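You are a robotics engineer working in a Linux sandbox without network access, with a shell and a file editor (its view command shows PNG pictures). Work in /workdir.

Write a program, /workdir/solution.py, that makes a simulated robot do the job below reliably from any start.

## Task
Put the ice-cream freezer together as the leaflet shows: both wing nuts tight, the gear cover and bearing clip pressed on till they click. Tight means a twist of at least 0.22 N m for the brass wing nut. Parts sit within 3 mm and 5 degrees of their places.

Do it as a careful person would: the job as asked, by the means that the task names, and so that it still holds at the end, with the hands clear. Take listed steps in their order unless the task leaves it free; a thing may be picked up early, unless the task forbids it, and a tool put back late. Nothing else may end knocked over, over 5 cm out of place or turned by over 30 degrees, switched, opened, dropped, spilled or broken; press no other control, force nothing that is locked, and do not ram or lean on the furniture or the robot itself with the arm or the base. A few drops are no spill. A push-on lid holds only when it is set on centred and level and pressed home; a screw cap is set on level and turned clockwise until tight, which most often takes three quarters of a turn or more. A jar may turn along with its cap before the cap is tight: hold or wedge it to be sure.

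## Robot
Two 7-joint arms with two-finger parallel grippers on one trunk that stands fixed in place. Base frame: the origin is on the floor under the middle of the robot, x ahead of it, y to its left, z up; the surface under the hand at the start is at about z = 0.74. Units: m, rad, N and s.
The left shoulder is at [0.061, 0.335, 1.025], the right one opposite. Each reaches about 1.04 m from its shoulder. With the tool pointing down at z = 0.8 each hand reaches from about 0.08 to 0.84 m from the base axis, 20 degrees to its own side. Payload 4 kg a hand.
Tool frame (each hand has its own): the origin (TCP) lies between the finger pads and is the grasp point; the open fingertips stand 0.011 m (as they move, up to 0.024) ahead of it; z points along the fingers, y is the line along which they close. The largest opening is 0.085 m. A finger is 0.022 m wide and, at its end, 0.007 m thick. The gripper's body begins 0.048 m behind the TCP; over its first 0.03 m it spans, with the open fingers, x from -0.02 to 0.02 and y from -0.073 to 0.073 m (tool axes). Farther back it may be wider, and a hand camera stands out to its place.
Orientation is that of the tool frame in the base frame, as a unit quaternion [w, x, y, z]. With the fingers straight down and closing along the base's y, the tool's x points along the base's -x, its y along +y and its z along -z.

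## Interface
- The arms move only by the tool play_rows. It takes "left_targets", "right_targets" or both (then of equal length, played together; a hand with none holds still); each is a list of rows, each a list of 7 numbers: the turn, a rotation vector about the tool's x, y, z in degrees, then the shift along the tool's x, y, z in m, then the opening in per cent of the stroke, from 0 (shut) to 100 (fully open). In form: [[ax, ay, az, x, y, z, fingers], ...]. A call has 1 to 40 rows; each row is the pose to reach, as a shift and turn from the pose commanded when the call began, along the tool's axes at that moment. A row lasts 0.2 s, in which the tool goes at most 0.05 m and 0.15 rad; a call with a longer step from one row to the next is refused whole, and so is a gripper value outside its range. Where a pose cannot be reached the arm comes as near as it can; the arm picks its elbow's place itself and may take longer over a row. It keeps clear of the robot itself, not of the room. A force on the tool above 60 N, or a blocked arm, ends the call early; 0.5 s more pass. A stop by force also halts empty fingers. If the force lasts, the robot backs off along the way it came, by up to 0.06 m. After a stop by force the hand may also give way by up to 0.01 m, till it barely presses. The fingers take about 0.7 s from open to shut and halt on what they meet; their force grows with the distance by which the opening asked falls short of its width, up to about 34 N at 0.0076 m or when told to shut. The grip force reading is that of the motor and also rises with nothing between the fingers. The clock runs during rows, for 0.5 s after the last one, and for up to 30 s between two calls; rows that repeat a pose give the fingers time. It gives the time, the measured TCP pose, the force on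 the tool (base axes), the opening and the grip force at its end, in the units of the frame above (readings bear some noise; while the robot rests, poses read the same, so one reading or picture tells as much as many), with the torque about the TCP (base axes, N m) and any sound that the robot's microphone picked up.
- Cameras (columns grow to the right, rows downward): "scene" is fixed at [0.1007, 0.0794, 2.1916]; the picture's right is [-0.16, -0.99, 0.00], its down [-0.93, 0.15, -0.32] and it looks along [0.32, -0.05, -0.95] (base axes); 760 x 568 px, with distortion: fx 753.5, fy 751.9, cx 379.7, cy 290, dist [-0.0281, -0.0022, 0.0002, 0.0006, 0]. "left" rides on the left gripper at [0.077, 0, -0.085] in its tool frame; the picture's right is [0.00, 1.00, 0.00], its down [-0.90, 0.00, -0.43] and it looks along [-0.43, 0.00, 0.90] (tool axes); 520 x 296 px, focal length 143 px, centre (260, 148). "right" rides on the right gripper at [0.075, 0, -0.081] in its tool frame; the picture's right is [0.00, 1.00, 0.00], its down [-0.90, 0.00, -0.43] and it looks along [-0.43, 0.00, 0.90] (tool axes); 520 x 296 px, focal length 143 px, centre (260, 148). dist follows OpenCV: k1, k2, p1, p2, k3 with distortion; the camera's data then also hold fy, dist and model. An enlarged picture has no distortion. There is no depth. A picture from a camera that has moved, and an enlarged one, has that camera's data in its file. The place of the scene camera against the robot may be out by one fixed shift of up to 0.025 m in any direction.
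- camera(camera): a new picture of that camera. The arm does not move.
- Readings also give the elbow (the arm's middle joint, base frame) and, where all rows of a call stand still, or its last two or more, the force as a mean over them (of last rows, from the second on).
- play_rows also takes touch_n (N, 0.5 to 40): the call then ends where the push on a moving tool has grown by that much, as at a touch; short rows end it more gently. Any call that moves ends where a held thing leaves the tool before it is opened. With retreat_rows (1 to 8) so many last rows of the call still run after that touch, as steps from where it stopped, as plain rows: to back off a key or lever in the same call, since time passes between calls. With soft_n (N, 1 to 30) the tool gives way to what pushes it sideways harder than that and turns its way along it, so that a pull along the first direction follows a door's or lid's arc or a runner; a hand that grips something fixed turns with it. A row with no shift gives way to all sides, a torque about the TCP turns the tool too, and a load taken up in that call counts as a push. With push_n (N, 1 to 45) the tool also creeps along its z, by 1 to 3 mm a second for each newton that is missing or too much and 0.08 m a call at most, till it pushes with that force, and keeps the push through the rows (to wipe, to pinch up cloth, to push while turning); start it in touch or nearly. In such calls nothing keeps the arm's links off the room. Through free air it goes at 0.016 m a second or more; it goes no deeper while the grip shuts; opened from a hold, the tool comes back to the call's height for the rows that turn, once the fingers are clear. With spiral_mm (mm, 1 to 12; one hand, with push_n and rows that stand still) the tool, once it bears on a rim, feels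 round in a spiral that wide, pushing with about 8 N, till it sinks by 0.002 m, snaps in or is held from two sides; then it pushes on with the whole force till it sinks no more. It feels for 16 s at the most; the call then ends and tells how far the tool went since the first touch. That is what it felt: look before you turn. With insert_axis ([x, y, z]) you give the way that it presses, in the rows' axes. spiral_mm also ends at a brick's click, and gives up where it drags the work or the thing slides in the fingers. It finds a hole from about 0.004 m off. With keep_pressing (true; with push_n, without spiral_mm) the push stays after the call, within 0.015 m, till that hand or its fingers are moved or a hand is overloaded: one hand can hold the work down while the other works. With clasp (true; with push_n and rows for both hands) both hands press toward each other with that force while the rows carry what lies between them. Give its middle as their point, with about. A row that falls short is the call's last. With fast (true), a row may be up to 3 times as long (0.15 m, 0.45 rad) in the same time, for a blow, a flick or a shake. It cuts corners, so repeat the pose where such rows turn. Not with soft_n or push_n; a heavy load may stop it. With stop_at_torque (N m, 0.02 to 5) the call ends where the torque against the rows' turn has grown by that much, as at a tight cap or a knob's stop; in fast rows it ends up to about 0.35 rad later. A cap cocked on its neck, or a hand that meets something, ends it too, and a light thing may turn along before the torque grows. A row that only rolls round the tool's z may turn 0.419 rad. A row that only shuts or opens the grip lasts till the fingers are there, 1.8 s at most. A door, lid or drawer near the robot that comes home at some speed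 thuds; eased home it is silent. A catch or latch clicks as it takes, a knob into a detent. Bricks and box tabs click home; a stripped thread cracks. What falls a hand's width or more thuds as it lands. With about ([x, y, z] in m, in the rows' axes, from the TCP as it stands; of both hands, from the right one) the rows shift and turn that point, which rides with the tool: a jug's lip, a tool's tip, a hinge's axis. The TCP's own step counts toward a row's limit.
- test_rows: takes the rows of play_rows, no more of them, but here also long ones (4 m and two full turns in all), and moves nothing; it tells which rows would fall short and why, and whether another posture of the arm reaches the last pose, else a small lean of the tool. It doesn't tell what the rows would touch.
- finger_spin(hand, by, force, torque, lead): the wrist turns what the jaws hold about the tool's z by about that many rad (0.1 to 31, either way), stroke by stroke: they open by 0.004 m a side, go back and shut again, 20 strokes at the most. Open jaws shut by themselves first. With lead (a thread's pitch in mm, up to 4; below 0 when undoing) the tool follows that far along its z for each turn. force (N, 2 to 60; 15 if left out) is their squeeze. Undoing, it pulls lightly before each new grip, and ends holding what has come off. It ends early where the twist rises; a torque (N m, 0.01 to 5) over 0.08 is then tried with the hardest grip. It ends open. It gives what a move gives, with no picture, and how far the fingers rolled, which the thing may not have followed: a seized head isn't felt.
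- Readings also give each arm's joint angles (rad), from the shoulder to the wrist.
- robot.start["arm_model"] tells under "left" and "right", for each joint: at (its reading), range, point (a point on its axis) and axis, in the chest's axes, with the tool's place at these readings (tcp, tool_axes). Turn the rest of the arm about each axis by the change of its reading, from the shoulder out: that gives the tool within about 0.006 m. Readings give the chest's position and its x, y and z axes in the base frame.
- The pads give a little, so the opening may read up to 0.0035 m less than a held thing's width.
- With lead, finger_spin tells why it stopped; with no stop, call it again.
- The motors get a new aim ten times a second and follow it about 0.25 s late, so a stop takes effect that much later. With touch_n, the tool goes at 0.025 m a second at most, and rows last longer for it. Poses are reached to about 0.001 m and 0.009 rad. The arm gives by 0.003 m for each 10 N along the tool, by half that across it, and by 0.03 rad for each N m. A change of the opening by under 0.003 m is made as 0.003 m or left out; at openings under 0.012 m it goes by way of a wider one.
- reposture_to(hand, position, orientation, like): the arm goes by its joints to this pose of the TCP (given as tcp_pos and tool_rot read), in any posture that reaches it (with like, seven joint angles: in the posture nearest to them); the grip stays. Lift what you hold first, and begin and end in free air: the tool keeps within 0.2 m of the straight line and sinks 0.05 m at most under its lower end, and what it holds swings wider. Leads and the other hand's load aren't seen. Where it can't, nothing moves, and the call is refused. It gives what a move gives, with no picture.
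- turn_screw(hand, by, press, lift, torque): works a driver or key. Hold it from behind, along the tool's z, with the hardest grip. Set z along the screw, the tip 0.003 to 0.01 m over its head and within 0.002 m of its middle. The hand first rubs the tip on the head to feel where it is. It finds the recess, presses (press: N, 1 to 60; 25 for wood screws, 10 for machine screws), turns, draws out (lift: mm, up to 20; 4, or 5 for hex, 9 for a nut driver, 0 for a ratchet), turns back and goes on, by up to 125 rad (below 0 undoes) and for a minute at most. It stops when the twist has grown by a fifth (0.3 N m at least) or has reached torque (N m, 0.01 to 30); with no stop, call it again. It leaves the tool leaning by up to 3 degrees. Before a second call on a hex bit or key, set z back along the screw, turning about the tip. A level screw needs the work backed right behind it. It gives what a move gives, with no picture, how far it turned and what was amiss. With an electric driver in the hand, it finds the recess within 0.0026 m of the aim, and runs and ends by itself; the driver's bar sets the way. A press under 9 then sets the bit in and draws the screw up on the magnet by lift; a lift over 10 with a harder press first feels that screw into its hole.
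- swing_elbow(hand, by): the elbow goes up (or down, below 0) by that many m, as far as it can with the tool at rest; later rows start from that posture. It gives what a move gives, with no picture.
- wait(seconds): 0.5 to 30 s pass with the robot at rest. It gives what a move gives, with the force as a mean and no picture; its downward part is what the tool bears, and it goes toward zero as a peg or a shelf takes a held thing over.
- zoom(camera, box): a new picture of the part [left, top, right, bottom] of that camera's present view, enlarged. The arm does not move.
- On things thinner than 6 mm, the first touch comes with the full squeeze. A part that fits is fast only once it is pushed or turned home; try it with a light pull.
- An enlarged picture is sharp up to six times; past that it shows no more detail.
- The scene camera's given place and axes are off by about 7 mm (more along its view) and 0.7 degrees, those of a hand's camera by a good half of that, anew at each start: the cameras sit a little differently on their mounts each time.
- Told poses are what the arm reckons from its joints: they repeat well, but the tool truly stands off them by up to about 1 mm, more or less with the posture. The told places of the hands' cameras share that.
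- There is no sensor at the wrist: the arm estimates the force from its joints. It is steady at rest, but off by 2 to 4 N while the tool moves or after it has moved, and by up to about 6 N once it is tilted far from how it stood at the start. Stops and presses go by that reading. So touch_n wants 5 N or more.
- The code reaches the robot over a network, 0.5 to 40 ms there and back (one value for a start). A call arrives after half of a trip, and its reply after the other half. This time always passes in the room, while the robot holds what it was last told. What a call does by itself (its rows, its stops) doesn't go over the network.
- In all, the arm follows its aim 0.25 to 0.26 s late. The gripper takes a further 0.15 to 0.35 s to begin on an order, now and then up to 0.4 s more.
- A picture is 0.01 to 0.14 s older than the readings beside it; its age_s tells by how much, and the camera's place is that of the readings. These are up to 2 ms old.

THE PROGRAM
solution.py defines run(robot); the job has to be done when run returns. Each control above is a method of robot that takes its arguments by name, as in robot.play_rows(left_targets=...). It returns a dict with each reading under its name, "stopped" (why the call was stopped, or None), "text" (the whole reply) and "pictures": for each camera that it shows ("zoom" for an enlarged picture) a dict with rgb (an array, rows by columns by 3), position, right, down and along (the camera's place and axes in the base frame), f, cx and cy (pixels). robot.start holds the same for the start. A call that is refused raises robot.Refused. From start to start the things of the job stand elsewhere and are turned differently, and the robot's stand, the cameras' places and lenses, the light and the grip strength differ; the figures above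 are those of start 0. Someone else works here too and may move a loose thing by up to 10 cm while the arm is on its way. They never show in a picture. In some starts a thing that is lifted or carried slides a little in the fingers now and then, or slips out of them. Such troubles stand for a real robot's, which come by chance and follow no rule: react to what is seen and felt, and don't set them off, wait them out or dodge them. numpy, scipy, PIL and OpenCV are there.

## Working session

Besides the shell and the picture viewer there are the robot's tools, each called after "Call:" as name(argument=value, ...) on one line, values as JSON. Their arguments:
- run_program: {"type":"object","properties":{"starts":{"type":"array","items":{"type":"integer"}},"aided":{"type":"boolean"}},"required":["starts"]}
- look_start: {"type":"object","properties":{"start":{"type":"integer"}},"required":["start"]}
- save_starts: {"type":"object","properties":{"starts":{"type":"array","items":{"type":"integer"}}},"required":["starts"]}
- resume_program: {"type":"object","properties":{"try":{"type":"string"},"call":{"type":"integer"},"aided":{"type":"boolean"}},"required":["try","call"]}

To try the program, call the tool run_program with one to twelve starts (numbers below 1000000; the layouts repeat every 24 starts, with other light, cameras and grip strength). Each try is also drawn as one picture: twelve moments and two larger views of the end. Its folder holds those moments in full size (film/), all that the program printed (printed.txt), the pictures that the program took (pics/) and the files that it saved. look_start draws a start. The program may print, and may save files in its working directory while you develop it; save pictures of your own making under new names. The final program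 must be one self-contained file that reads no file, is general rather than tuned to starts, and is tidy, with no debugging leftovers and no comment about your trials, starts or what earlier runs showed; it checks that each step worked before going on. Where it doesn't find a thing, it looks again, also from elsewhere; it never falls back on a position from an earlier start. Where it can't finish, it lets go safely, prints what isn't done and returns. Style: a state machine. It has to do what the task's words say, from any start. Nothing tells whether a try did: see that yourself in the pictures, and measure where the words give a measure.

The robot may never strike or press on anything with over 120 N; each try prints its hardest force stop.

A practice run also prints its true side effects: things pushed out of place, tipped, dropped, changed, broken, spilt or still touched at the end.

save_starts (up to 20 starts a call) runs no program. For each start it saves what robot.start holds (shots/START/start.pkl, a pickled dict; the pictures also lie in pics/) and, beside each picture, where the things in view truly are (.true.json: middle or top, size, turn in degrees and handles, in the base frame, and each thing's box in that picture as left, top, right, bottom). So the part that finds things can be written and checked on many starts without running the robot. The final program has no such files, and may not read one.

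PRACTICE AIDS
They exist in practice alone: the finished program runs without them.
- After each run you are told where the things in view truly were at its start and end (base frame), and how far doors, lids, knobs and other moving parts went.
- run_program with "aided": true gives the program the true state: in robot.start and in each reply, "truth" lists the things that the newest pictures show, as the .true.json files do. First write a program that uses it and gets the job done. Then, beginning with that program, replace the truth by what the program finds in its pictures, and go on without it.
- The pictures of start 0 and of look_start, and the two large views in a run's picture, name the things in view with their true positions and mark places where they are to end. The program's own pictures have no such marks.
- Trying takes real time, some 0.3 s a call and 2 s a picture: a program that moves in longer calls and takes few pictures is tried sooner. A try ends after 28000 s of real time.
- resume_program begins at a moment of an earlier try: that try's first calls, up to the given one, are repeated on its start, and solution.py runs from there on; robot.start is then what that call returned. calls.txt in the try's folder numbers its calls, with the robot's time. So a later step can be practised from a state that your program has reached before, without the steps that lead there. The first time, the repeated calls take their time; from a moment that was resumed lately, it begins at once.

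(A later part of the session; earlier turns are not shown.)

Call:
run_program(starts=[120,122,124,125,126,127,128,129,133,134,135,137])

```text
start 120: the program ran to its end; ended at 1159 s after 762 calls; force stops 0; side effects: none; picture: runs/027_start120/film.png
truly, at the start (base frame, m): wooden freezer tub middle [0.67, 0.03, 0.827], turned 1.0 degrees; cream cylinder middle [0.762, 0.218, 0.802], turned 106.0 degrees; dasher middle [0.544, 0.213, 0.82], turned -73.0 degrees; white scraper middle [0.656, 0.346, 0.804], turned -103.0 degrees; white scraper middle [0.672, 0.412, 0.804], turned 77.0 degrees; cylinder lid middle [0.492, 0.398, 0.749], turned -170.0 degrees; blue gear frame middle [0.661, -0.281, 0.76], turned -92.0 degrees; black spacer middle [0.513, -0.013, 0.753], turned 69.0 degrees; black spacer middle [0.797, 0.32, 0.753], turned -106.0 degrees; brass crown gear middle [0.445, 0.057, 0.751], turned -50.0 degrees; freezer crank middle [0.5, -0.183, 0.751], turned 131.0 degrees; brass wing nut middle [0.709, -0.488, 0.751], turned -36.0 degrees; brass wing nut middle [0.474, -0.428, 0.751], turned 68.0 degrees; blue gear cover middle [0.66, -0.134, 0.754], turned -77.0 degrees; black bearing clip middle [0.538, -0.358, 0.75], turned 62.0 degrees
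truly, at the end (base frame, m): wooden freezer tub middle [0.65, 0.033, 0.827], turned 70.0 degrees; cream cylinder middle [0.65, 0.032, 0.814], turned 148.0 degrees; dasher middle [0.65, 0.031, 0.836], turned -109.0 degrees; white scraper middle [0.659, 0.055, 0.82], turned 71.0 degrees; cylinder lid middle [0.65, 0.031, 0.88], turned 170.0 degrees; blue gear frame middle [0.616, 0.045, 0.911], turned 70.0 degrees; black spacer middle [0.685, 0.126, 0.878], turned 168.0 degrees; black spacer middle [0.616, -0.06, 0.878], turned -140.0 degrees; brass crown gear middle [0.65, 0.031, 0.91], turned -18.0 degrees; freezer crank middle [0.559, 0.066, 0.892], turned 70.0 degrees; brass wing nut middle [0.684, 0.126, 0.91], turned -76.0 degrees; brass wing nut middle [0.615, -0.06, 0.91], turned 75.0 degrees; blue gear cover middle [0.65, 0.032, 0.941], turned -112.0 degrees; black bearing clip middle [0.559, 0.066, 0.925], turned 68.0 degrees; drying stand middle [0.664, 0.379, 0.792], turned -103.0 degrees
The freezer is put together.
left 0 t 1158.6

start 122: the program ran to its end; ended at 1286 s after 841 calls; force stops 0; side effects: none; picture: runs/027_start122/film.png
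truly, at the start (base frame, m): wooden freezer tub middle [0.715, 0.104, 0.827], turned 5.0 degrees; cream cylinder middle [0.689, 0.298, 0.802], turned -99.0 degrees; dasher middle [0.511, 0.266, 0.82], turned -60.0 degrees; white scraper middle [0.607, 0.402, 0.804], turned -93.0 degrees; white scraper middle [0.61, 0.47, 0.804], turned 87.0 degrees; cylinder lid middle [0.484, 0.409, 0.749], turned 123.0 degrees; blue gear frame middle [0.641, -0.213, 0.76], turned -109.0 degrees; black spacer middle [0.793, 0.359, 0.753], turned 82.0 degrees; black spacer middle [0.523, 0.139, 0.753], turned -124.0 degrees; brass crown gear middle [0.455, -0.386, 0.751], turned -1.0 degrees; freezer crank middle [0.464, -0.194, 0.751], turned 161.0 degrees; brass wing nut middle [0.828, -0.354, 0.751], turned -62.0 degrees; brass wing nut middle [0.681, -0.039, 0.751], turned 74.0 degrees; blue gear cover middle [0.439, -0.004, 0.754], turned 8.0 degrees; black bearing clip middle [0.798, -0.264, 0.75], turned -61.0 degrees; drying stand middle [0.608, 0.436, 0.792], turned -93.0 degrees
truly, at the end (base frame, m): wooden freezer tub middle [0.667, 0.118, 0.827], turned 60.0 degrees; cream cylinder middle [0.667, 0.119, 0.814], turned -114.0 degrees; dasher middle [0.667, 0.119, 0.836], turned -120.0 degrees; white scraper middle [0.655, 0.097, 0.82], turned -120.0 degrees; white scraper middle [0.68, 0.141, 0.82], turned 60.0 degrees; cylinder lid middle [0.668, 0.119, 0.88], turned 94.0 degrees; blue gear frame middle [0.635, 0.136, 0.911], turned 60.0 degrees; black spacer middle [0.717, 0.204, 0.878], turned 68.0 degrees; black spacer middle [0.617, 0.032, 0.878], turned -138.0 degrees; brass crown gear middle [0.667, 0.119, 0.91], turned -30.0 degrees; freezer crank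 middle [0.583, 0.166, 0.892], turned 60.0 degrees; brass wing nut middle [0.618, 0.033, 0.91], turned -98.0 degrees; brass wing nut middle [0.716, 0.204, 0.91], turned -130.0 degrees; blue gear cover middle [0.667, 0.118, 0.941], turned 39.0 degrees; black bearing clip middle [0.583, 0.166, 0.925], turned -121.0 degrees; drying stand middle [0.609, 0.436, 0.792], turned -93.0 degrees
The freezer is put together.
left 0 t 1286.3

start 124: the program ran to its end; ended at 2069 s after 1222 calls; force stops 0; side effects: none; picture: runs/027_start124/film.png
truly, at the start (base frame, m): wooden freezer tub middle [0.596, 0.062, 0.827], turned -91.0 degrees; cream cylinder middle [0.78, 0.024, 0.802], turned 46.0 degrees; dasher middle [0.496, 0.267, 0.82], turned 61.0 degrees; white scraper middle [0.66, 0.4, 0.804], turned -111.0 degrees; white scraper middle [0.684, 0.463, 0.804], turned 69.0 degrees; cylinder lid middle [0.508, 0.467, 0.749], turned 114.0 degrees; blue gear frame middle [0.69, -0.203, 0.76], turned -86.0 degrees; black spacer middle [0.586, 0.239, 0.753], turned -91.0 degrees; black spacer middle [0.792, 0.228, 0.753], turned -180.0 degrees; brass crown gear middle [0.501, -0.355, 0.751], turned 155.0 degrees; freezer crank middle [0.53, -0.166, 0.751], turned 179.0 degrees; brass wing nut middle [0.699, -0.39, 0.751], turned -20.0 degrees; brass wing nut middle [0.504, -0.437, 0.751], turned 117.0 degrees; blue gear cover middle [0.718, -0.119, 0.754], turned -103.0 degrees; black bearing clip middle [0.81, -0.197, 0.75], turned -177.0 degrees
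truly, at the end (base frame, m): wooden freezer tub middle [0.596, 0.063, 0.827], turned -93.0 degrees; cream cylinder middle [0.597, 0.063, 0.814], turned 52.0 degrees; dasher middle [0.598, 0.062, 0.836], turned 92.0 degrees; white scraper middle [0.597, 0.087, 0.82], turned 92.0 degrees; white scraper middle [0.599, 0.037, 0.82], turned -88.0 degrees; cylinder lid middle [0.597, 0.062, 0.88], turned 59.0 degrees; blue gear frame middle [0.633, 0.061, 0.911], turned -93.0 degrees; black spacer middle [0.601, 0.162, 0.878], turned -93.0 degrees; black spacer middle [0.592, -0.036, 0.878], turned 163.0 degrees; brass crown gear middle [0.598, 0.062, 0.91], turned -177.0 degrees; freezer crank middle [0.505, -0.205, 0.776], turned -178.0 degrees; brass wing nut middle [0.601, 0.162, 0.91], turned -70.0 degrees; brass wing nut middle [0.592, -0.036, 0.91], turned 89.0 degrees; blue gear cover middle [0.718, -0.119, 0.754], turned -103.0 degrees; black bearing clip middle [0.52, 0.301, 0.75], turned -119.0 degrees; drying stand middle [0.672, 0.431, 0.792], turned -111.0 degrees
Not done: crank, gear cover, bearing clip
left 3 t 2068.8

start 125: the program ran to its end; ended at 1190 s after 790 calls; force stops 0; side effects: none; picture: runs/027_start125/film.png
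truly, at the start (base frame, m): wooden freezer tub middle [0.6, 0.08, 0.827], turned -90.0 degrees; cream cylinder middle [0.49, 0.435, 0.802], turned -38.0 degrees; dasher middle [0.434, 0.159, 0.82], turned -113.0 degrees; white scraper middle [0.801, 0.379, 0.804], turned -69.0 degrees; white scraper middle [0.778, 0.442, 0.804], turned 111.0 degrees; cylinder lid middle [0.713, 0.581, 0.749], turned 68.0 degrees; blue gear frame middle [0.727, -0.339, 0.76], turned -97.0 degrees; black spacer middle [0.722, 0.185, 0.753], turned 88.0 degrees; black spacer middle [0.699, 0.442, 0.753], turned -176.0 degrees; brass crown gear middle [0.714, -0.091, 0.751], turned -44.0 degrees; freezer crank middle [0.503, -0.149, 0.751], turned 158.0 degrees; brass wing nut middle [0.74, -0.178, 0.751], turned -79.0 degrees; brass wing nut middle [0.479, -0.344, 0.751], turned 31.0 degrees; blue gear cover middle [0.804, -0.022, 0.754], turned 91.0 degrees; black bearing clip middle [0.597, -0.152, 0.75], turned 97.0 degrees
truly, at the end (base frame, m): wooden freezer tub middle [0.6, 0.08, 0.827], turned -91.0 degrees; cream cylinder middle [0.601, 0.08, 0.814], turned -82.0 degrees; dasher middle [0.602, 0.08, 0.836], turned -90.0 degrees; white scraper middle [0.601, 0.055, 0.82], turned -90.0 degrees; cylinder lid middle [0.601, 0.079, 0.88], turned 13.0 degrees; blue gear frame middle [0.637, 0.079, 0.911], turned -92.0 degrees; black spacer middle [0.603, 0.179, 0.878], turned 72.0 degrees; black spacer middle [0.597, -0.02, 0.878], turned 122.0 degrees; brass crown gear middle [0.602, 0.08, 0.91], turned 2.0 degrees; freezer crank middle [0.697, 0.077, 0.892], turned -92.0 degrees; brass wing nut middle [0.603, 0.179, 0.91], turned -79.0 degrees; brass wing nut middle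 [0.598, -0.019, 0.91], turned 84.0 degrees; blue gear cover middle [0.6, 0.08, 0.941], turned 115.0 degrees; black bearing clip middle [0.697, 0.077, 0.925], turned 89.0 degrees
The freezer is put together.
left 0 t 1190.1

start 126: the program ran to its end; ended at 1169 s after 793 calls; force stops 0; side effects: none; picture: runs/027_start126/film.png
truly, at the start (base frame, m): wooden freezer tub middle [0.625, 0.069, 0.827], turned -84.0 degrees; cream cylinder middle [0.454, 0.2, 0.802], turned -179.0 degrees; dasher middle [0.592, 0.319, 0.82], turned -2.0 degrees; white scraper middle [0.745, 0.408, 0.804], turned -113.0 degrees; white scraper middle [0.772, 0.471, 0.804], turned 67.0 degrees; cylinder lid middle [0.557, 0.473, 0.749], turned -148.0 degrees; blue gear frame middle [0.7, -0.196, 0.76], turned -81.0 degrees; black spacer middle [0.458, 0.028, 0.753], turned -23.0 degrees; black spacer middle [0.699, 0.252, 0.753], turned 79.0 degrees; brass crown gear middle [0.477, -0.349, 0.751], turned -8.0 degrees; freezer crank middle [0.524, -0.19, 0.751], turned 161.0 degrees; brass wing nut middle [0.463, -0.033, 0.751], turned -136.0 degrees; brass wing nut middle [0.843, -0.106, 0.751], turned -86.0 degrees; blue gear cover middle [0.806, 0.11, 0.754], turned -162.0 degrees; black bearing clip middle [0.587, -0.381, 0.75], turned -143.0 degrees
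truly, at the end (base frame, m): wooden freezer tub middle [0.624, 0.068, 0.827], turned -85.0 degrees; cream cylinder middle [0.624, 0.068, 0.814], turned 171.0 degrees; dasher middle [0.625, 0.067, 0.836], turned -86.0 degrees; white scraper middle [0.627, 0.042, 0.82], turned -86.0 degrees; cylinder lid middle [0.624, 0.068, 0.88], turned 173.0 degrees; blue gear frame middle [0.661, 0.072, 0.911], turned -85.0 degrees; black spacer middle [0.634, -0.03, 0.878], turned -64.0 degrees; black spacer middle [0.615, 0.167, 0.878], turned 68.0 degrees; brass crown gear middle [0.626, 0.067, 0.91], turned 95.0 degrees; freezer crank middle [0.722, 0.077, 0.892], turned -85.0 degrees; brass wing nut middle [0.615, 0.167, 0.91], turned -143.0 degrees; brass wing nut middle [0.634, -0.03, 0.91], turned -103.0 degrees; blue gear cover middle [0.624, 0.069, 0.941], turned -126.0 degrees; black bearing clip middle [0.72, 0.078, 0.925], turned -85.0 degrees
The freezer is put together.
left 0 t 1168.7

start 127: the program ran to its end; ended at 1218 s after 800 calls; force stops 0; side effects: none; picture: runs/027_start127/film.png
truly, at the start (base frame, m): wooden freezer tub middle [0.676, 0.101, 0.827], turned -7.0 degrees; cream cylinder middle [0.729, 0.305, 0.802], turned -73.0 degrees; dasher middle [0.577, 0.312, 0.82], turned -88.0 degrees; white scraper middle [0.726, 0.409, 0.804], turned -61.0 degrees; white scraper middle [0.693, 0.468, 0.804], turned 119.0 degrees; cylinder lid middle [0.536, 0.515, 0.749], turned 178.0 degrees; blue gear frame middle [0.682, -0.143, 0.76], turned -94.0 degrees; black spacer middle [0.527, 0.408, 0.753], turned 117.0 degrees; black spacer middle [0.511, 0.163, 0.753], turned -62.0 degrees; brass crown gear middle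 [0.47, 0.03, 0.751], turned 144.0 degrees; freezer crank middle [0.463, -0.113, 0.751], turned 150.0 degrees; brass wing nut middle [0.556, -0.186, 0.751], turned -77.0 degrees; brass wing nut middle [0.466, -0.26, 0.751], turned 116.0 degrees; blue gear cover middle [0.83, -0.156, 0.754], turned -174.0 degrees; black bearing clip middle [0.524, -0.256, 0.75], turned 164.0 degrees
truly, at the end (base frame, m): wooden freezer tub middle [0.656, 0.1, 0.827], turned 62.0 degrees; cream cylinder middle [0.656, 0.101, 0.814], turned -87.0 degrees; dasher middle [0.657, 0.102, 0.836], turned -118.0 degrees; white scraper middle [0.669, 0.124, 0.82], turned 62.0 degrees; cylinder lid middle [0.656, 0.101, 0.88], turned 135.0 degrees; blue gear frame middle [0.623, 0.117, 0.911], turned 62.0 degrees; black spacer middle [0.609, 0.013, 0.878], turned 77.0 degrees; black spacer middle [0.702, 0.188, 0.878], turned 1.0 degrees; brass crown gear middle [0.657, 0.101, 0.91], turned 152.0 degrees; freezer crank middle [0.571, 0.146, 0.892], turned 62.0 degrees; brass wing nut middle [0.702, 0.187, 0.91], turned -131.0 degrees; brass wing nut middle [0.609, 0.013, 0.91], turned 94.0 degrees; blue gear cover middle [0.656, 0.1, 0.941], turned -157.0 degrees; black bearing clip middle [0.571, 0.146, 0.925], turned -119.0 degrees; drying stand middle [0.71, 0.439, 0.792], turned -61.0 degrees
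The freezer is put together.
left 0 t 1217.7

start 128: the program ran to its end; ended at 1120 s after 767 calls; force stops 0; side effects: none; picture: runs/027_start128/film.png
truly, at the start (base frame, m): wooden freezer tub middle [0.6, -0.07, 0.827], turned -90.0 degrees; cream cylinder middle [0.642, 0.143, 0.802], turned 87.0 degrees; dasher middle [0.839, 0.181, 0.82], turned -168.0 degrees; white scraper middle [0.754, 0.267, 0.804], turned -98.0 degrees; white scraper middle [0.763, 0.334, 0.804], turned 82.0 degrees; cylinder lid middle [0.552, 0.317, 0.749], turned 14.0 degrees; blue gear frame middle [0.675, -0.344, 0.76], turned 167.0 degrees; black spacer middle [0.76, 0.07, 0.753], turned -84.0 degrees; black spacer middle [0.413, 0.087, 0.753], turned 162.0 degrees; brass crown gear middle [0.451, -0.186, 0.751], turned -82.0 degrees; freezer crank middle [0.465, -0.341, 0.751], turned 154.0 degrees; brass wing nut middle [0.478, -0.496, 0.751], turned -3.0 degrees; brass wing nut middle [0.631, -0.551, 0.751], turned -125.0 degrees; blue gear cover middle [0.771, -0.052, 0.754], turned -137.0 degrees; black bearing clip middle [0.759, -0.494, 0.75], turned 172.0 degrees
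truly, at the end (base frame, m): wooden freezer tub middle [0.601, -0.07, 0.827], turned -90.0 degrees; cream cylinder middle [0.601, -0.069, 0.814], turned 87.0 degrees; dasher middle [0.602, -0.07, 0.836], turned 89.0 degrees; white scraper middle [0.603, -0.045, 0.82], turned 89.0 degrees; cylinder lid middle [0.602, -0.069, 0.88], turned -17.0 degrees; blue gear frame middle [0.637, -0.07, 0.911], turned -90.0 degrees; black spacer middle [0.601, 0.029, 0.878], turned -98.0 degrees; black spacer middle [0.601, -0.169, 0.878], turned 132.0 degrees; brass crown gear middle [0.602, -0.07, 0.91], turned -90.0 degrees; freezer crank middle [0.698, -0.07, 0.892], turned -90.0 degrees; brass wing nut middle [0.6, 0.029, 0.91], turned 97.0 degrees; brass wing nut middle [0.601, -0.169, 0.91], turned -102.0 degrees; blue gear cover middle [0.6, -0.07, 0.941], turned -153.0 degrees; black bearing clip middle [0.697, -0.07, 0.925], turned -90.0 degrees
The freezer is put together.
left 0 t 1120.1

start 129: the program ran to its end; ended at 1485 s after 739 calls; force stops 0; side effects: none; picture: runs/027_start129/film.png
truly, at the start (base frame, m): wooden freezer tub middle [0.629, -0.069, 0.827], turned -97.0 degrees; cream cylinder middle [0.859, 0.298, 0.802], turned -61.0 degrees; dasher middle [0.623, 0.126, 0.82], turned 158.0 degrees; white scraper middle [0.708, 0.275, 0.804], turned -72.0 degrees; white scraper middle [0.687, 0.339, 0.804], turned 108.0 degrees; cylinder lid middle [0.567, 0.273, 0.749], turned 61.0 degrees; blue gear frame middle [0.699, -0.364, 0.76], turned -90.0 degrees; black spacer middle [0.494, -0.078, 0.753], turned 85.0 degrees; black spacer middle [0.732, 0.151, 0.753], turned 23.0 degrees; brass crown gear middle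 [0.446, -0.198, 0.751], turned 64.0 degrees; freezer crank middle [0.553, -0.331, 0.751], turned 169.0 degrees; brass wing nut middle [0.674, -0.551, 0.751], turned 152.0 degrees; brass wing nut middle [0.797, -0.557, 0.751], turned 77.0 degrees; blue gear cover middle [0.808, -0.011, 0.754], turned -175.0 degrees; black bearing clip middle [0.55, -0.495, 0.75], turned 33.0 degrees; drying stand middle [0.698, 0.307, 0.792], turned -72.0 degrees
truly, at the end (base frame, m): wooden freezer tub middle [0.625, -0.087, 0.827], turned -94.0 degrees; cream cylinder middle [0.626, -0.087, 0.814], turned -57.0 degrees; dasher middle [0.627, -0.088, 0.836], turned 84.0 degrees; white scraper middle [0.624, -0.113, 0.82], turned -97.0 degrees; white scraper middle [0.551, 0.279, 0.762], turned 27.0 degrees; cylinder lid middle [0.567, 0.274, 0.749], turned 61.0 degrees; blue gear frame middle [0.699, -0.364, 0.76], turned -90.0 degrees; black spacer middle [0.494, -0.078, 0.753], turned 85.0 degrees; black spacer middle [0.732, 0.151, 0.753], turned 23.0 degrees; brass crown gear middle [0.446, -0.198, 0.751], turned 64.0 degrees; freezer crank middle [0.553, -0.331, 0.751], turned 169.0 degrees; brass wing nut middle [0.674, -0.551, 0.751], turned 152.0 degrees; brass wing nut middle [0.797, -0.557, 0.751], turned 77.0 degrees; blue gear cover middle [0.808, -0.011, 0.754], turned -175.0 degrees; black bearing clip middle [0.55, -0.495, 0.75], turned 33.0 degrees
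Not done: scraper, lid, spacer, spacer, gear frame, wing nut, wing nut, crown gear, crank, gear cover, bearing clip
left 11 t 1484.6

start 133: the program ran to its end; ended at 1124 s after 767 calls; force stops 0; side effects: none; picture: runs/027_start133/film.png
truly, at the start (base frame, m): wooden freezer tub middle [0.65, 0.08, 0.827], turned -90.0 degrees; cream cylinder middle [0.834, 0.169, 0.802], turned 97.0 degrees; dasher middle [0.79, 0.297, 0.82], turned 115.0 degrees; white scraper middle [0.694, 0.396, 0.804], turned -111.0 degrees; white scraper middle [0.718, 0.46, 0.804], turned 69.0 degrees; cylinder lid middle [0.55, 0.486, 0.749], turned 101.0 degrees; blue gear frame middle [0.776, -0.211, 0.76], turned -86.0 degrees; black spacer middle [0.512, 0.134, 0.753], turned -48.0 degrees; black spacer middle [0.655, 0.333, 0.753], turned -141.0 degrees; brass crown gear middle [0.624, -0.152, 0.751], turned -130.0 degrees; freezer crank middle [0.514, -0.166, 0.751], turned 162.0 degrees; brass wing nut middle [0.661, -0.305, 0.751], turned -51.0 degrees; brass wing nut middle [0.635, -0.371, 0.751], turned -180.0 degrees; blue gear cover middle [0.821, 0.041, 0.754], turned -136.0 degrees; black bearing clip middle [0.598, -0.306, 0.75], turned 11.0 degrees
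truly, at the end (base frame, m): wooden freezer tub middle [0.65, 0.08, 0.827], turned -91.0 degrees; cream cylinder middle [0.65, 0.079, 0.814], turned 60.0 degrees; dasher middle [0.651, 0.079, 0.836], turned 89.0 degrees; white scraper middle [0.652, 0.104, 0.82], turned 89.0 degrees; white scraper middle [0.651, 0.054, 0.82], turned -91.0 degrees; cylinder lid middle [0.651, 0.079, 0.88], turned 58.0 degrees; blue gear frame middle [0.686, 0.08, 0.911], turned -91.0 degrees; black spacer middle [0.649, -0.019, 0.878], turned -49.0 degrees; black spacer middle [0.651, 0.179, 0.878], turned -171.0 degrees; brass crown gear middle [0.652, 0.08, 0.91], turned -92.0 degrees; freezer crank middle [0.748, 0.079, 0.892], turned -91.0 degrees; brass wing nut middle [0.649, -0.019, 0.91], turned -86.0 degrees; brass wing nut middle [0.651, 0.179, 0.91], turned -75.0 degrees; blue gear cover middle [0.649, 0.08, 0.941], turned -177.0 degrees; black bearing clip middle [0.746, 0.079, 0.925], turned 90.0 degrees; drying stand middle [0.706, 0.428, 0.792], turned -111.0 degrees
The freezer is put together.
left 0 t 1123.8

start 134: the program ran to its end; ended at 1177 s after 797 calls; force stops 0; side effects: none; picture: runs/027_start134/film.png
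truly, at the start (base frame, m): wooden freezer tub middle [0.634, -0.044, 0.827], turned -79.0 degrees; cream cylinder middle [0.663, 0.185, 0.802], turned 93.0 degrees; dasher middle [0.459, -0.026, 0.82], turned -75.0 degrees; white scraper middle [0.774, 0.304, 0.804], turned -78.0 degrees; white scraper middle [0.76, 0.37, 0.804], turned 102.0 degrees; cylinder lid middle [0.522, 0.219, 0.749], turned 178.0 degrees; blue gear frame middle [0.896, -0.403, 0.76], turned -73.0 degrees; black spacer middle [0.465, 0.322, 0.753], turned -52.0 degrees; black spacer middle [0.41, 0.179, 0.753], turned 60.0 degrees; brass crown gear middle [0.456, -0.142, 0.751], turned -71.0 degrees; freezer crank middle [0.515, -0.277, 0.751], turned 159.0 degrees; brass wing nut middle [0.644, -0.381, 0.751], turned 116.0 degrees; brass wing nut middle [0.568, -0.403, 0.751], turned 49.0 degrees; blue gear cover middle [0.664, -0.28, 0.754], turned -179.0 degrees; black bearing clip middle [0.826, 0.027, 0.75], turned 146.0 degrees
truly, at the end (base frame, m): wooden freezer tub middle [0.635, -0.043, 0.827], turned -81.0 degrees; cream cylinder middle [0.636, -0.043, 0.814], turned 98.0 degrees; dasher middle [0.637, -0.042, 0.836], turned -79.0 degrees; cylinder lid middle [0.636, -0.042, 0.88], turned 158.0 degrees; blue gear frame middle [0.671, -0.036, 0.911], turned -81.0 degrees; black spacer middle [0.619, 0.056, 0.878], turned -85.0 degrees; black spacer middle [0.651, -0.141, 0.878], turned 8.0 degrees; brass crown gear middle [0.637, -0.042, 0.91], turned -77.0 degrees; freezer crank middle [0.731, -0.027, 0.892], turned -81.0 degrees; brass wing nut middle [0.62, 0.055, 0.91], turned 105.0 degrees; brass wing nut middle [0.651, -0.14, 0.91], turned 68.0 degrees; blue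 gear cover middle [0.635, -0.042, 0.941], turned -156.0 degrees; black bearing clip middle [0.73, -0.027, 0.925], turned 99.0 degrees
The freezer is put together.
left 0 t 1177.0

start 135: the program ran to its end; ended at 1161 s after 779 calls; force stops 0; side effects: none; picture: runs/027_start135/film.png
truly, at the start (base frame, m): wooden freezer tub middle [0.722, 0.06, 0.827], turned 4.0 degrees; cream cylinder middle [0.717, 0.263, 0.802], turned 56.0 degrees; dasher middle [0.523, 0.221, 0.82], turned -42.0 degrees; white scraper middle [0.763, 0.377, 0.804], turned -75.0 degrees; white scraper middle [0.746, 0.442, 0.804], turned 105.0 degrees; cylinder lid middle [0.548, 0.414, 0.749], turned 81.0 degrees; blue gear frame middle [0.661, -0.178, 0.76], turned -85.0 degrees; black spacer middle [0.433, 0.335, 0.753], turned 111.0 degrees; black spacer middle [0.402, 0.189, 0.753], turned -17.0 degrees; brass crown gear middle [0.812, -0.149, 0.751], turned -25.0 degrees; freezer crank middle [0.502, -0.172, 0.751], turned 166.0 degrees; brass wing nut middle [0.498, -0.298, 0.751], turned 95.0 degrees; brass wing nut middle [0.727, -0.41, 0.751], turned -128.0 degrees; blue gear cover middle [0.486, 0.096, 0.754], turned -49.0 degrees; black bearing clip middle [0.59, -0.428, 0.75], turned -67.0 degrees
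truly, at the end (base frame, m): wooden freezer tub middle [0.661, 0.057, 0.827], turned 76.0 degrees; cream cylinder middle [0.661, 0.056, 0.814], turned 42.0 degrees; dasher middle [0.662, 0.056, 0.836], turned -104.0 degrees; cylinder lid middle [0.661, 0.056, 0.88], turned 36.0 degrees; blue gear frame middle [0.626, 0.065, 0.911], turned 76.0 degrees; black spacer middle [0.686, 0.153, 0.878], turned -173.0 degrees; black spacer middle [0.637, -0.038, 0.878], turned -46.0 degrees; freezer crank middle [0.568, 0.08, 0.892], turned 76.0 degrees; brass wing nut middle [0.685, 0.153, 0.91], turned 104.0 degrees; brass wing nut middle [0.637, -0.039, 0.91], turned -90.0 degrees; blue gear cover middle [0.662, 0.056, 0.941], turned -18.0 degrees; black bearing clip middle [0.568, 0.08, 0.925], turned -104.0 degrees
The freezer is put together.
left 0 t 1160.8

start 137: the program ran to its end; ended at 1517 s after 940 calls; force stops 0; side effects: none; picture: runs/027_start137/film.png
truly, at the start (base frame, m): wooden freezer tub middle [0.638, 0.072, 0.827], turned -87.0 degrees; cream cylinder middle [0.839, 0.091, 0.802], turned -83.0 degrees; dasher middle [0.852, 0.31, 0.82], turned -93.0 degrees; white scraper middle [0.702, 0.449, 0.804], turned -108.0 degrees; white scraper middle [0.724, 0.514, 0.804], turned 72.0 degrees; cylinder lid middle [0.591, 0.372, 0.749], turned 171.0 degrees; blue gear frame middle [0.724, -0.199, 0.76], turned -91.0 degrees; black spacer middle [0.507, 0.155, 0.753], turned -80.0 degrees; black spacer middle [0.562, 0.46, 0.753], turned 113.0 degrees; brass crown gear middle [0.489, 0.029, 0.751], turned 110.0 degrees; freezer crank middle [0.586, -0.239, 0.751], turned 162.0 degrees; brass wing nut middle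 [0.507, -0.076, 0.751], turned -10.0 degrees; brass wing nut middle [0.57, -0.378, 0.751], turned 122.0 degrees; blue gear cover middle [0.71, -0.42, 0.754], turned 157.0 degrees; black bearing clip middle [0.882, -0.032, 0.75], turned -151.0 degrees
truly, at the end (base frame, m): wooden freezer tub middle [0.637, 0.071, 0.827], turned -88.0 degrees; cream cylinder middle [0.637, 0.07, 0.814], turned -4.0 degrees; dasher middle [0.638, 0.07, 0.836], turned -89.0 degrees; white scraper middle [0.638, 0.045, 0.82], turned -89.0 degrees; cylinder lid middle [0.637, 0.071, 0.88], turned 136.0 degrees; blue gear frame middle [0.674, 0.073, 0.911], turned -88.0 degrees; black spacer middle [0.64, -0.028, 0.878], turned -149.0 degrees; black spacer middle [0.634, 0.171, 0.878], turned 83.0 degrees; brass crown gear middle [0.638, 0.07, 0.91], turned -177.0 degrees; freezer crank middle [0.734, 0.074, 0.892], turned -88.0 degrees; brass wing nut middle [0.635, 0.17, 0.91], turned 46.0 degrees; brass wing nut middle [0.64, -0.028, 0.91], turned 89.0 degrees; blue gear cover middle [0.637, 0.072, 0.941], turned -172.0 degrees; black bearing clip middle [0.734, 0.075, 0.925], turned -88.0 degrees
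The freezer is put together.
left 0 t 1516.7
```

```bash
cd /workdir; cat dev/sum.sh; dev/sum.sh 027 2>&1 | cut -c1-220
```

```text
#!/bin/bash
# sum.sh RUN : troubles and slides of each start
for d in /workdir/runs/$1_start*; do echo "--- ${d##*/}"; grep -h "!!\|SLIDE\|SUNK.*False\|Traceback\|Error" $d/log.txt | grep -v "put together" | sed 's/ cpu.*//; s/Trouble: //; s/^\[ *\([0-9]*\) *[0-9.]*\] */\1 /' | cut -c1-130 | awk '{k=$0; sub(/^[0-9]+ /,"",k); if(k!=p)print; p=k}'; done
--- 027_start120
662 SLIDE crank (-2.2 0.5 -2.7 -0.2 -4.2 -0.4) 
762 !! left 0 t 1158.6
--- 027_start122
496 !! the wing nut is not where it was
841 !! left 0 t 1286.3
--- 027_start124
140 SUNK scraper False 14.3 off (0.7 -0.2)
147 SLIDE scraper (0.1 -0.3 -0.0 -0.4 0.6 -0.3) 
199 SUNK scraper False 14.0 off (-0.3 -0.1)
308 !! the spacer has slipped out of the fingers
739 !! the crank has slipped out of the fingers
801 !! the crank was not found
1222 !! Not done: crank, gear cover, bearing clip
1222 !! left 3 t 2068.8
--- 027_start125
50 !! the cream cylinder is not where it was
200 SLIDE scraper (-0.1 -0.3 2.0 1.3 -3.0 -2.7) 
790 !! left 0 t 1190.1
--- 027_start126
166 SLIDE scraper (-0.2 0.2 -0.6 0.1 13.4 -0.1) 
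175 SUNK scraper False 32.2 off (0.1 -1.9)
182 SLIDE scraper (-0.1 0.3 1.1 -0.5 -20.5 0.5) 
793 !! left 0 t 1168.7
--- 027_start127
62 !! the cream cylinder is not where it was
699 SLIDE crank (-2.4 1.8 -3.7 -0.1 -3.8 0.6) 
800 !! left 0 t 1217.7
--- 027_start128
668 SLIDE crank (-0.4 0.0 -2.5 2.3 0.7 0.3) 
767 !! left 0 t 1120.1
--- 027_start129
60 !! the cream cylinder has slipped out of the fingers
172 SLIDE scraper (0.0 0.6 -0.4 0.9 1.0 0.4) 
183 SUNK scraper False 13.7 off (-0.6 0.2)
203 SUNK scraper False 13.3 off (0.1 0.3)
222 SUNK scraper False 13.6 off (-0.4 0.3)
222 !! the scraper does not go in
239 SUNK scraper False 9.0 off (0.1 -0.4)
282 !! the scraper has slipped out of the fingers
368 !! it found no way there; nothing moved
370 SLIDE scraper (1.2 1.7 14.8 -12.9 -2.8 0.8) 
418 !! the scraper has slipped out of the fingers
458 !! the fingers did not close on the scraper
502 !! the scraper is not where it was
534 !! there is no way to take the scraper
602 !! the scraper is not where it was
676 !! the fingers did not close on the scraper
738 !! there is no way to take the scraper
739 !! Not done: scraper, lid, spacer, spacer, gear frame, wing nut, wing nut, crown gear, crank, gear cover, bearing clip
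739 !! left 11 t 1484.6
--- 027_start133
767 !! left 0 t 1123.8
--- 027_start134
797 !! left 0 t 1177.0
--- 027_start135
779 !! left 0 t 1160.8
--- 027_start137
59 !! the cream cylinder has slipped out of the fingers
170 SLIDE cream cylinder (-7.2 27.0 -2.7 0.2 -12.7 0.2) 
222 SLIDE cream cylinder (0.7 1.8 -1.5 1.1 0.0 -0.0) 
839 SLIDE crank (-0.4 -0.3 -2.1 2.3 0.7 0.9) 
912 SLIDE bearing clip (-1.4 0.1 -1.9 0.0 0.1 -0.0) 
940 !! left 0 t 1516.7
```

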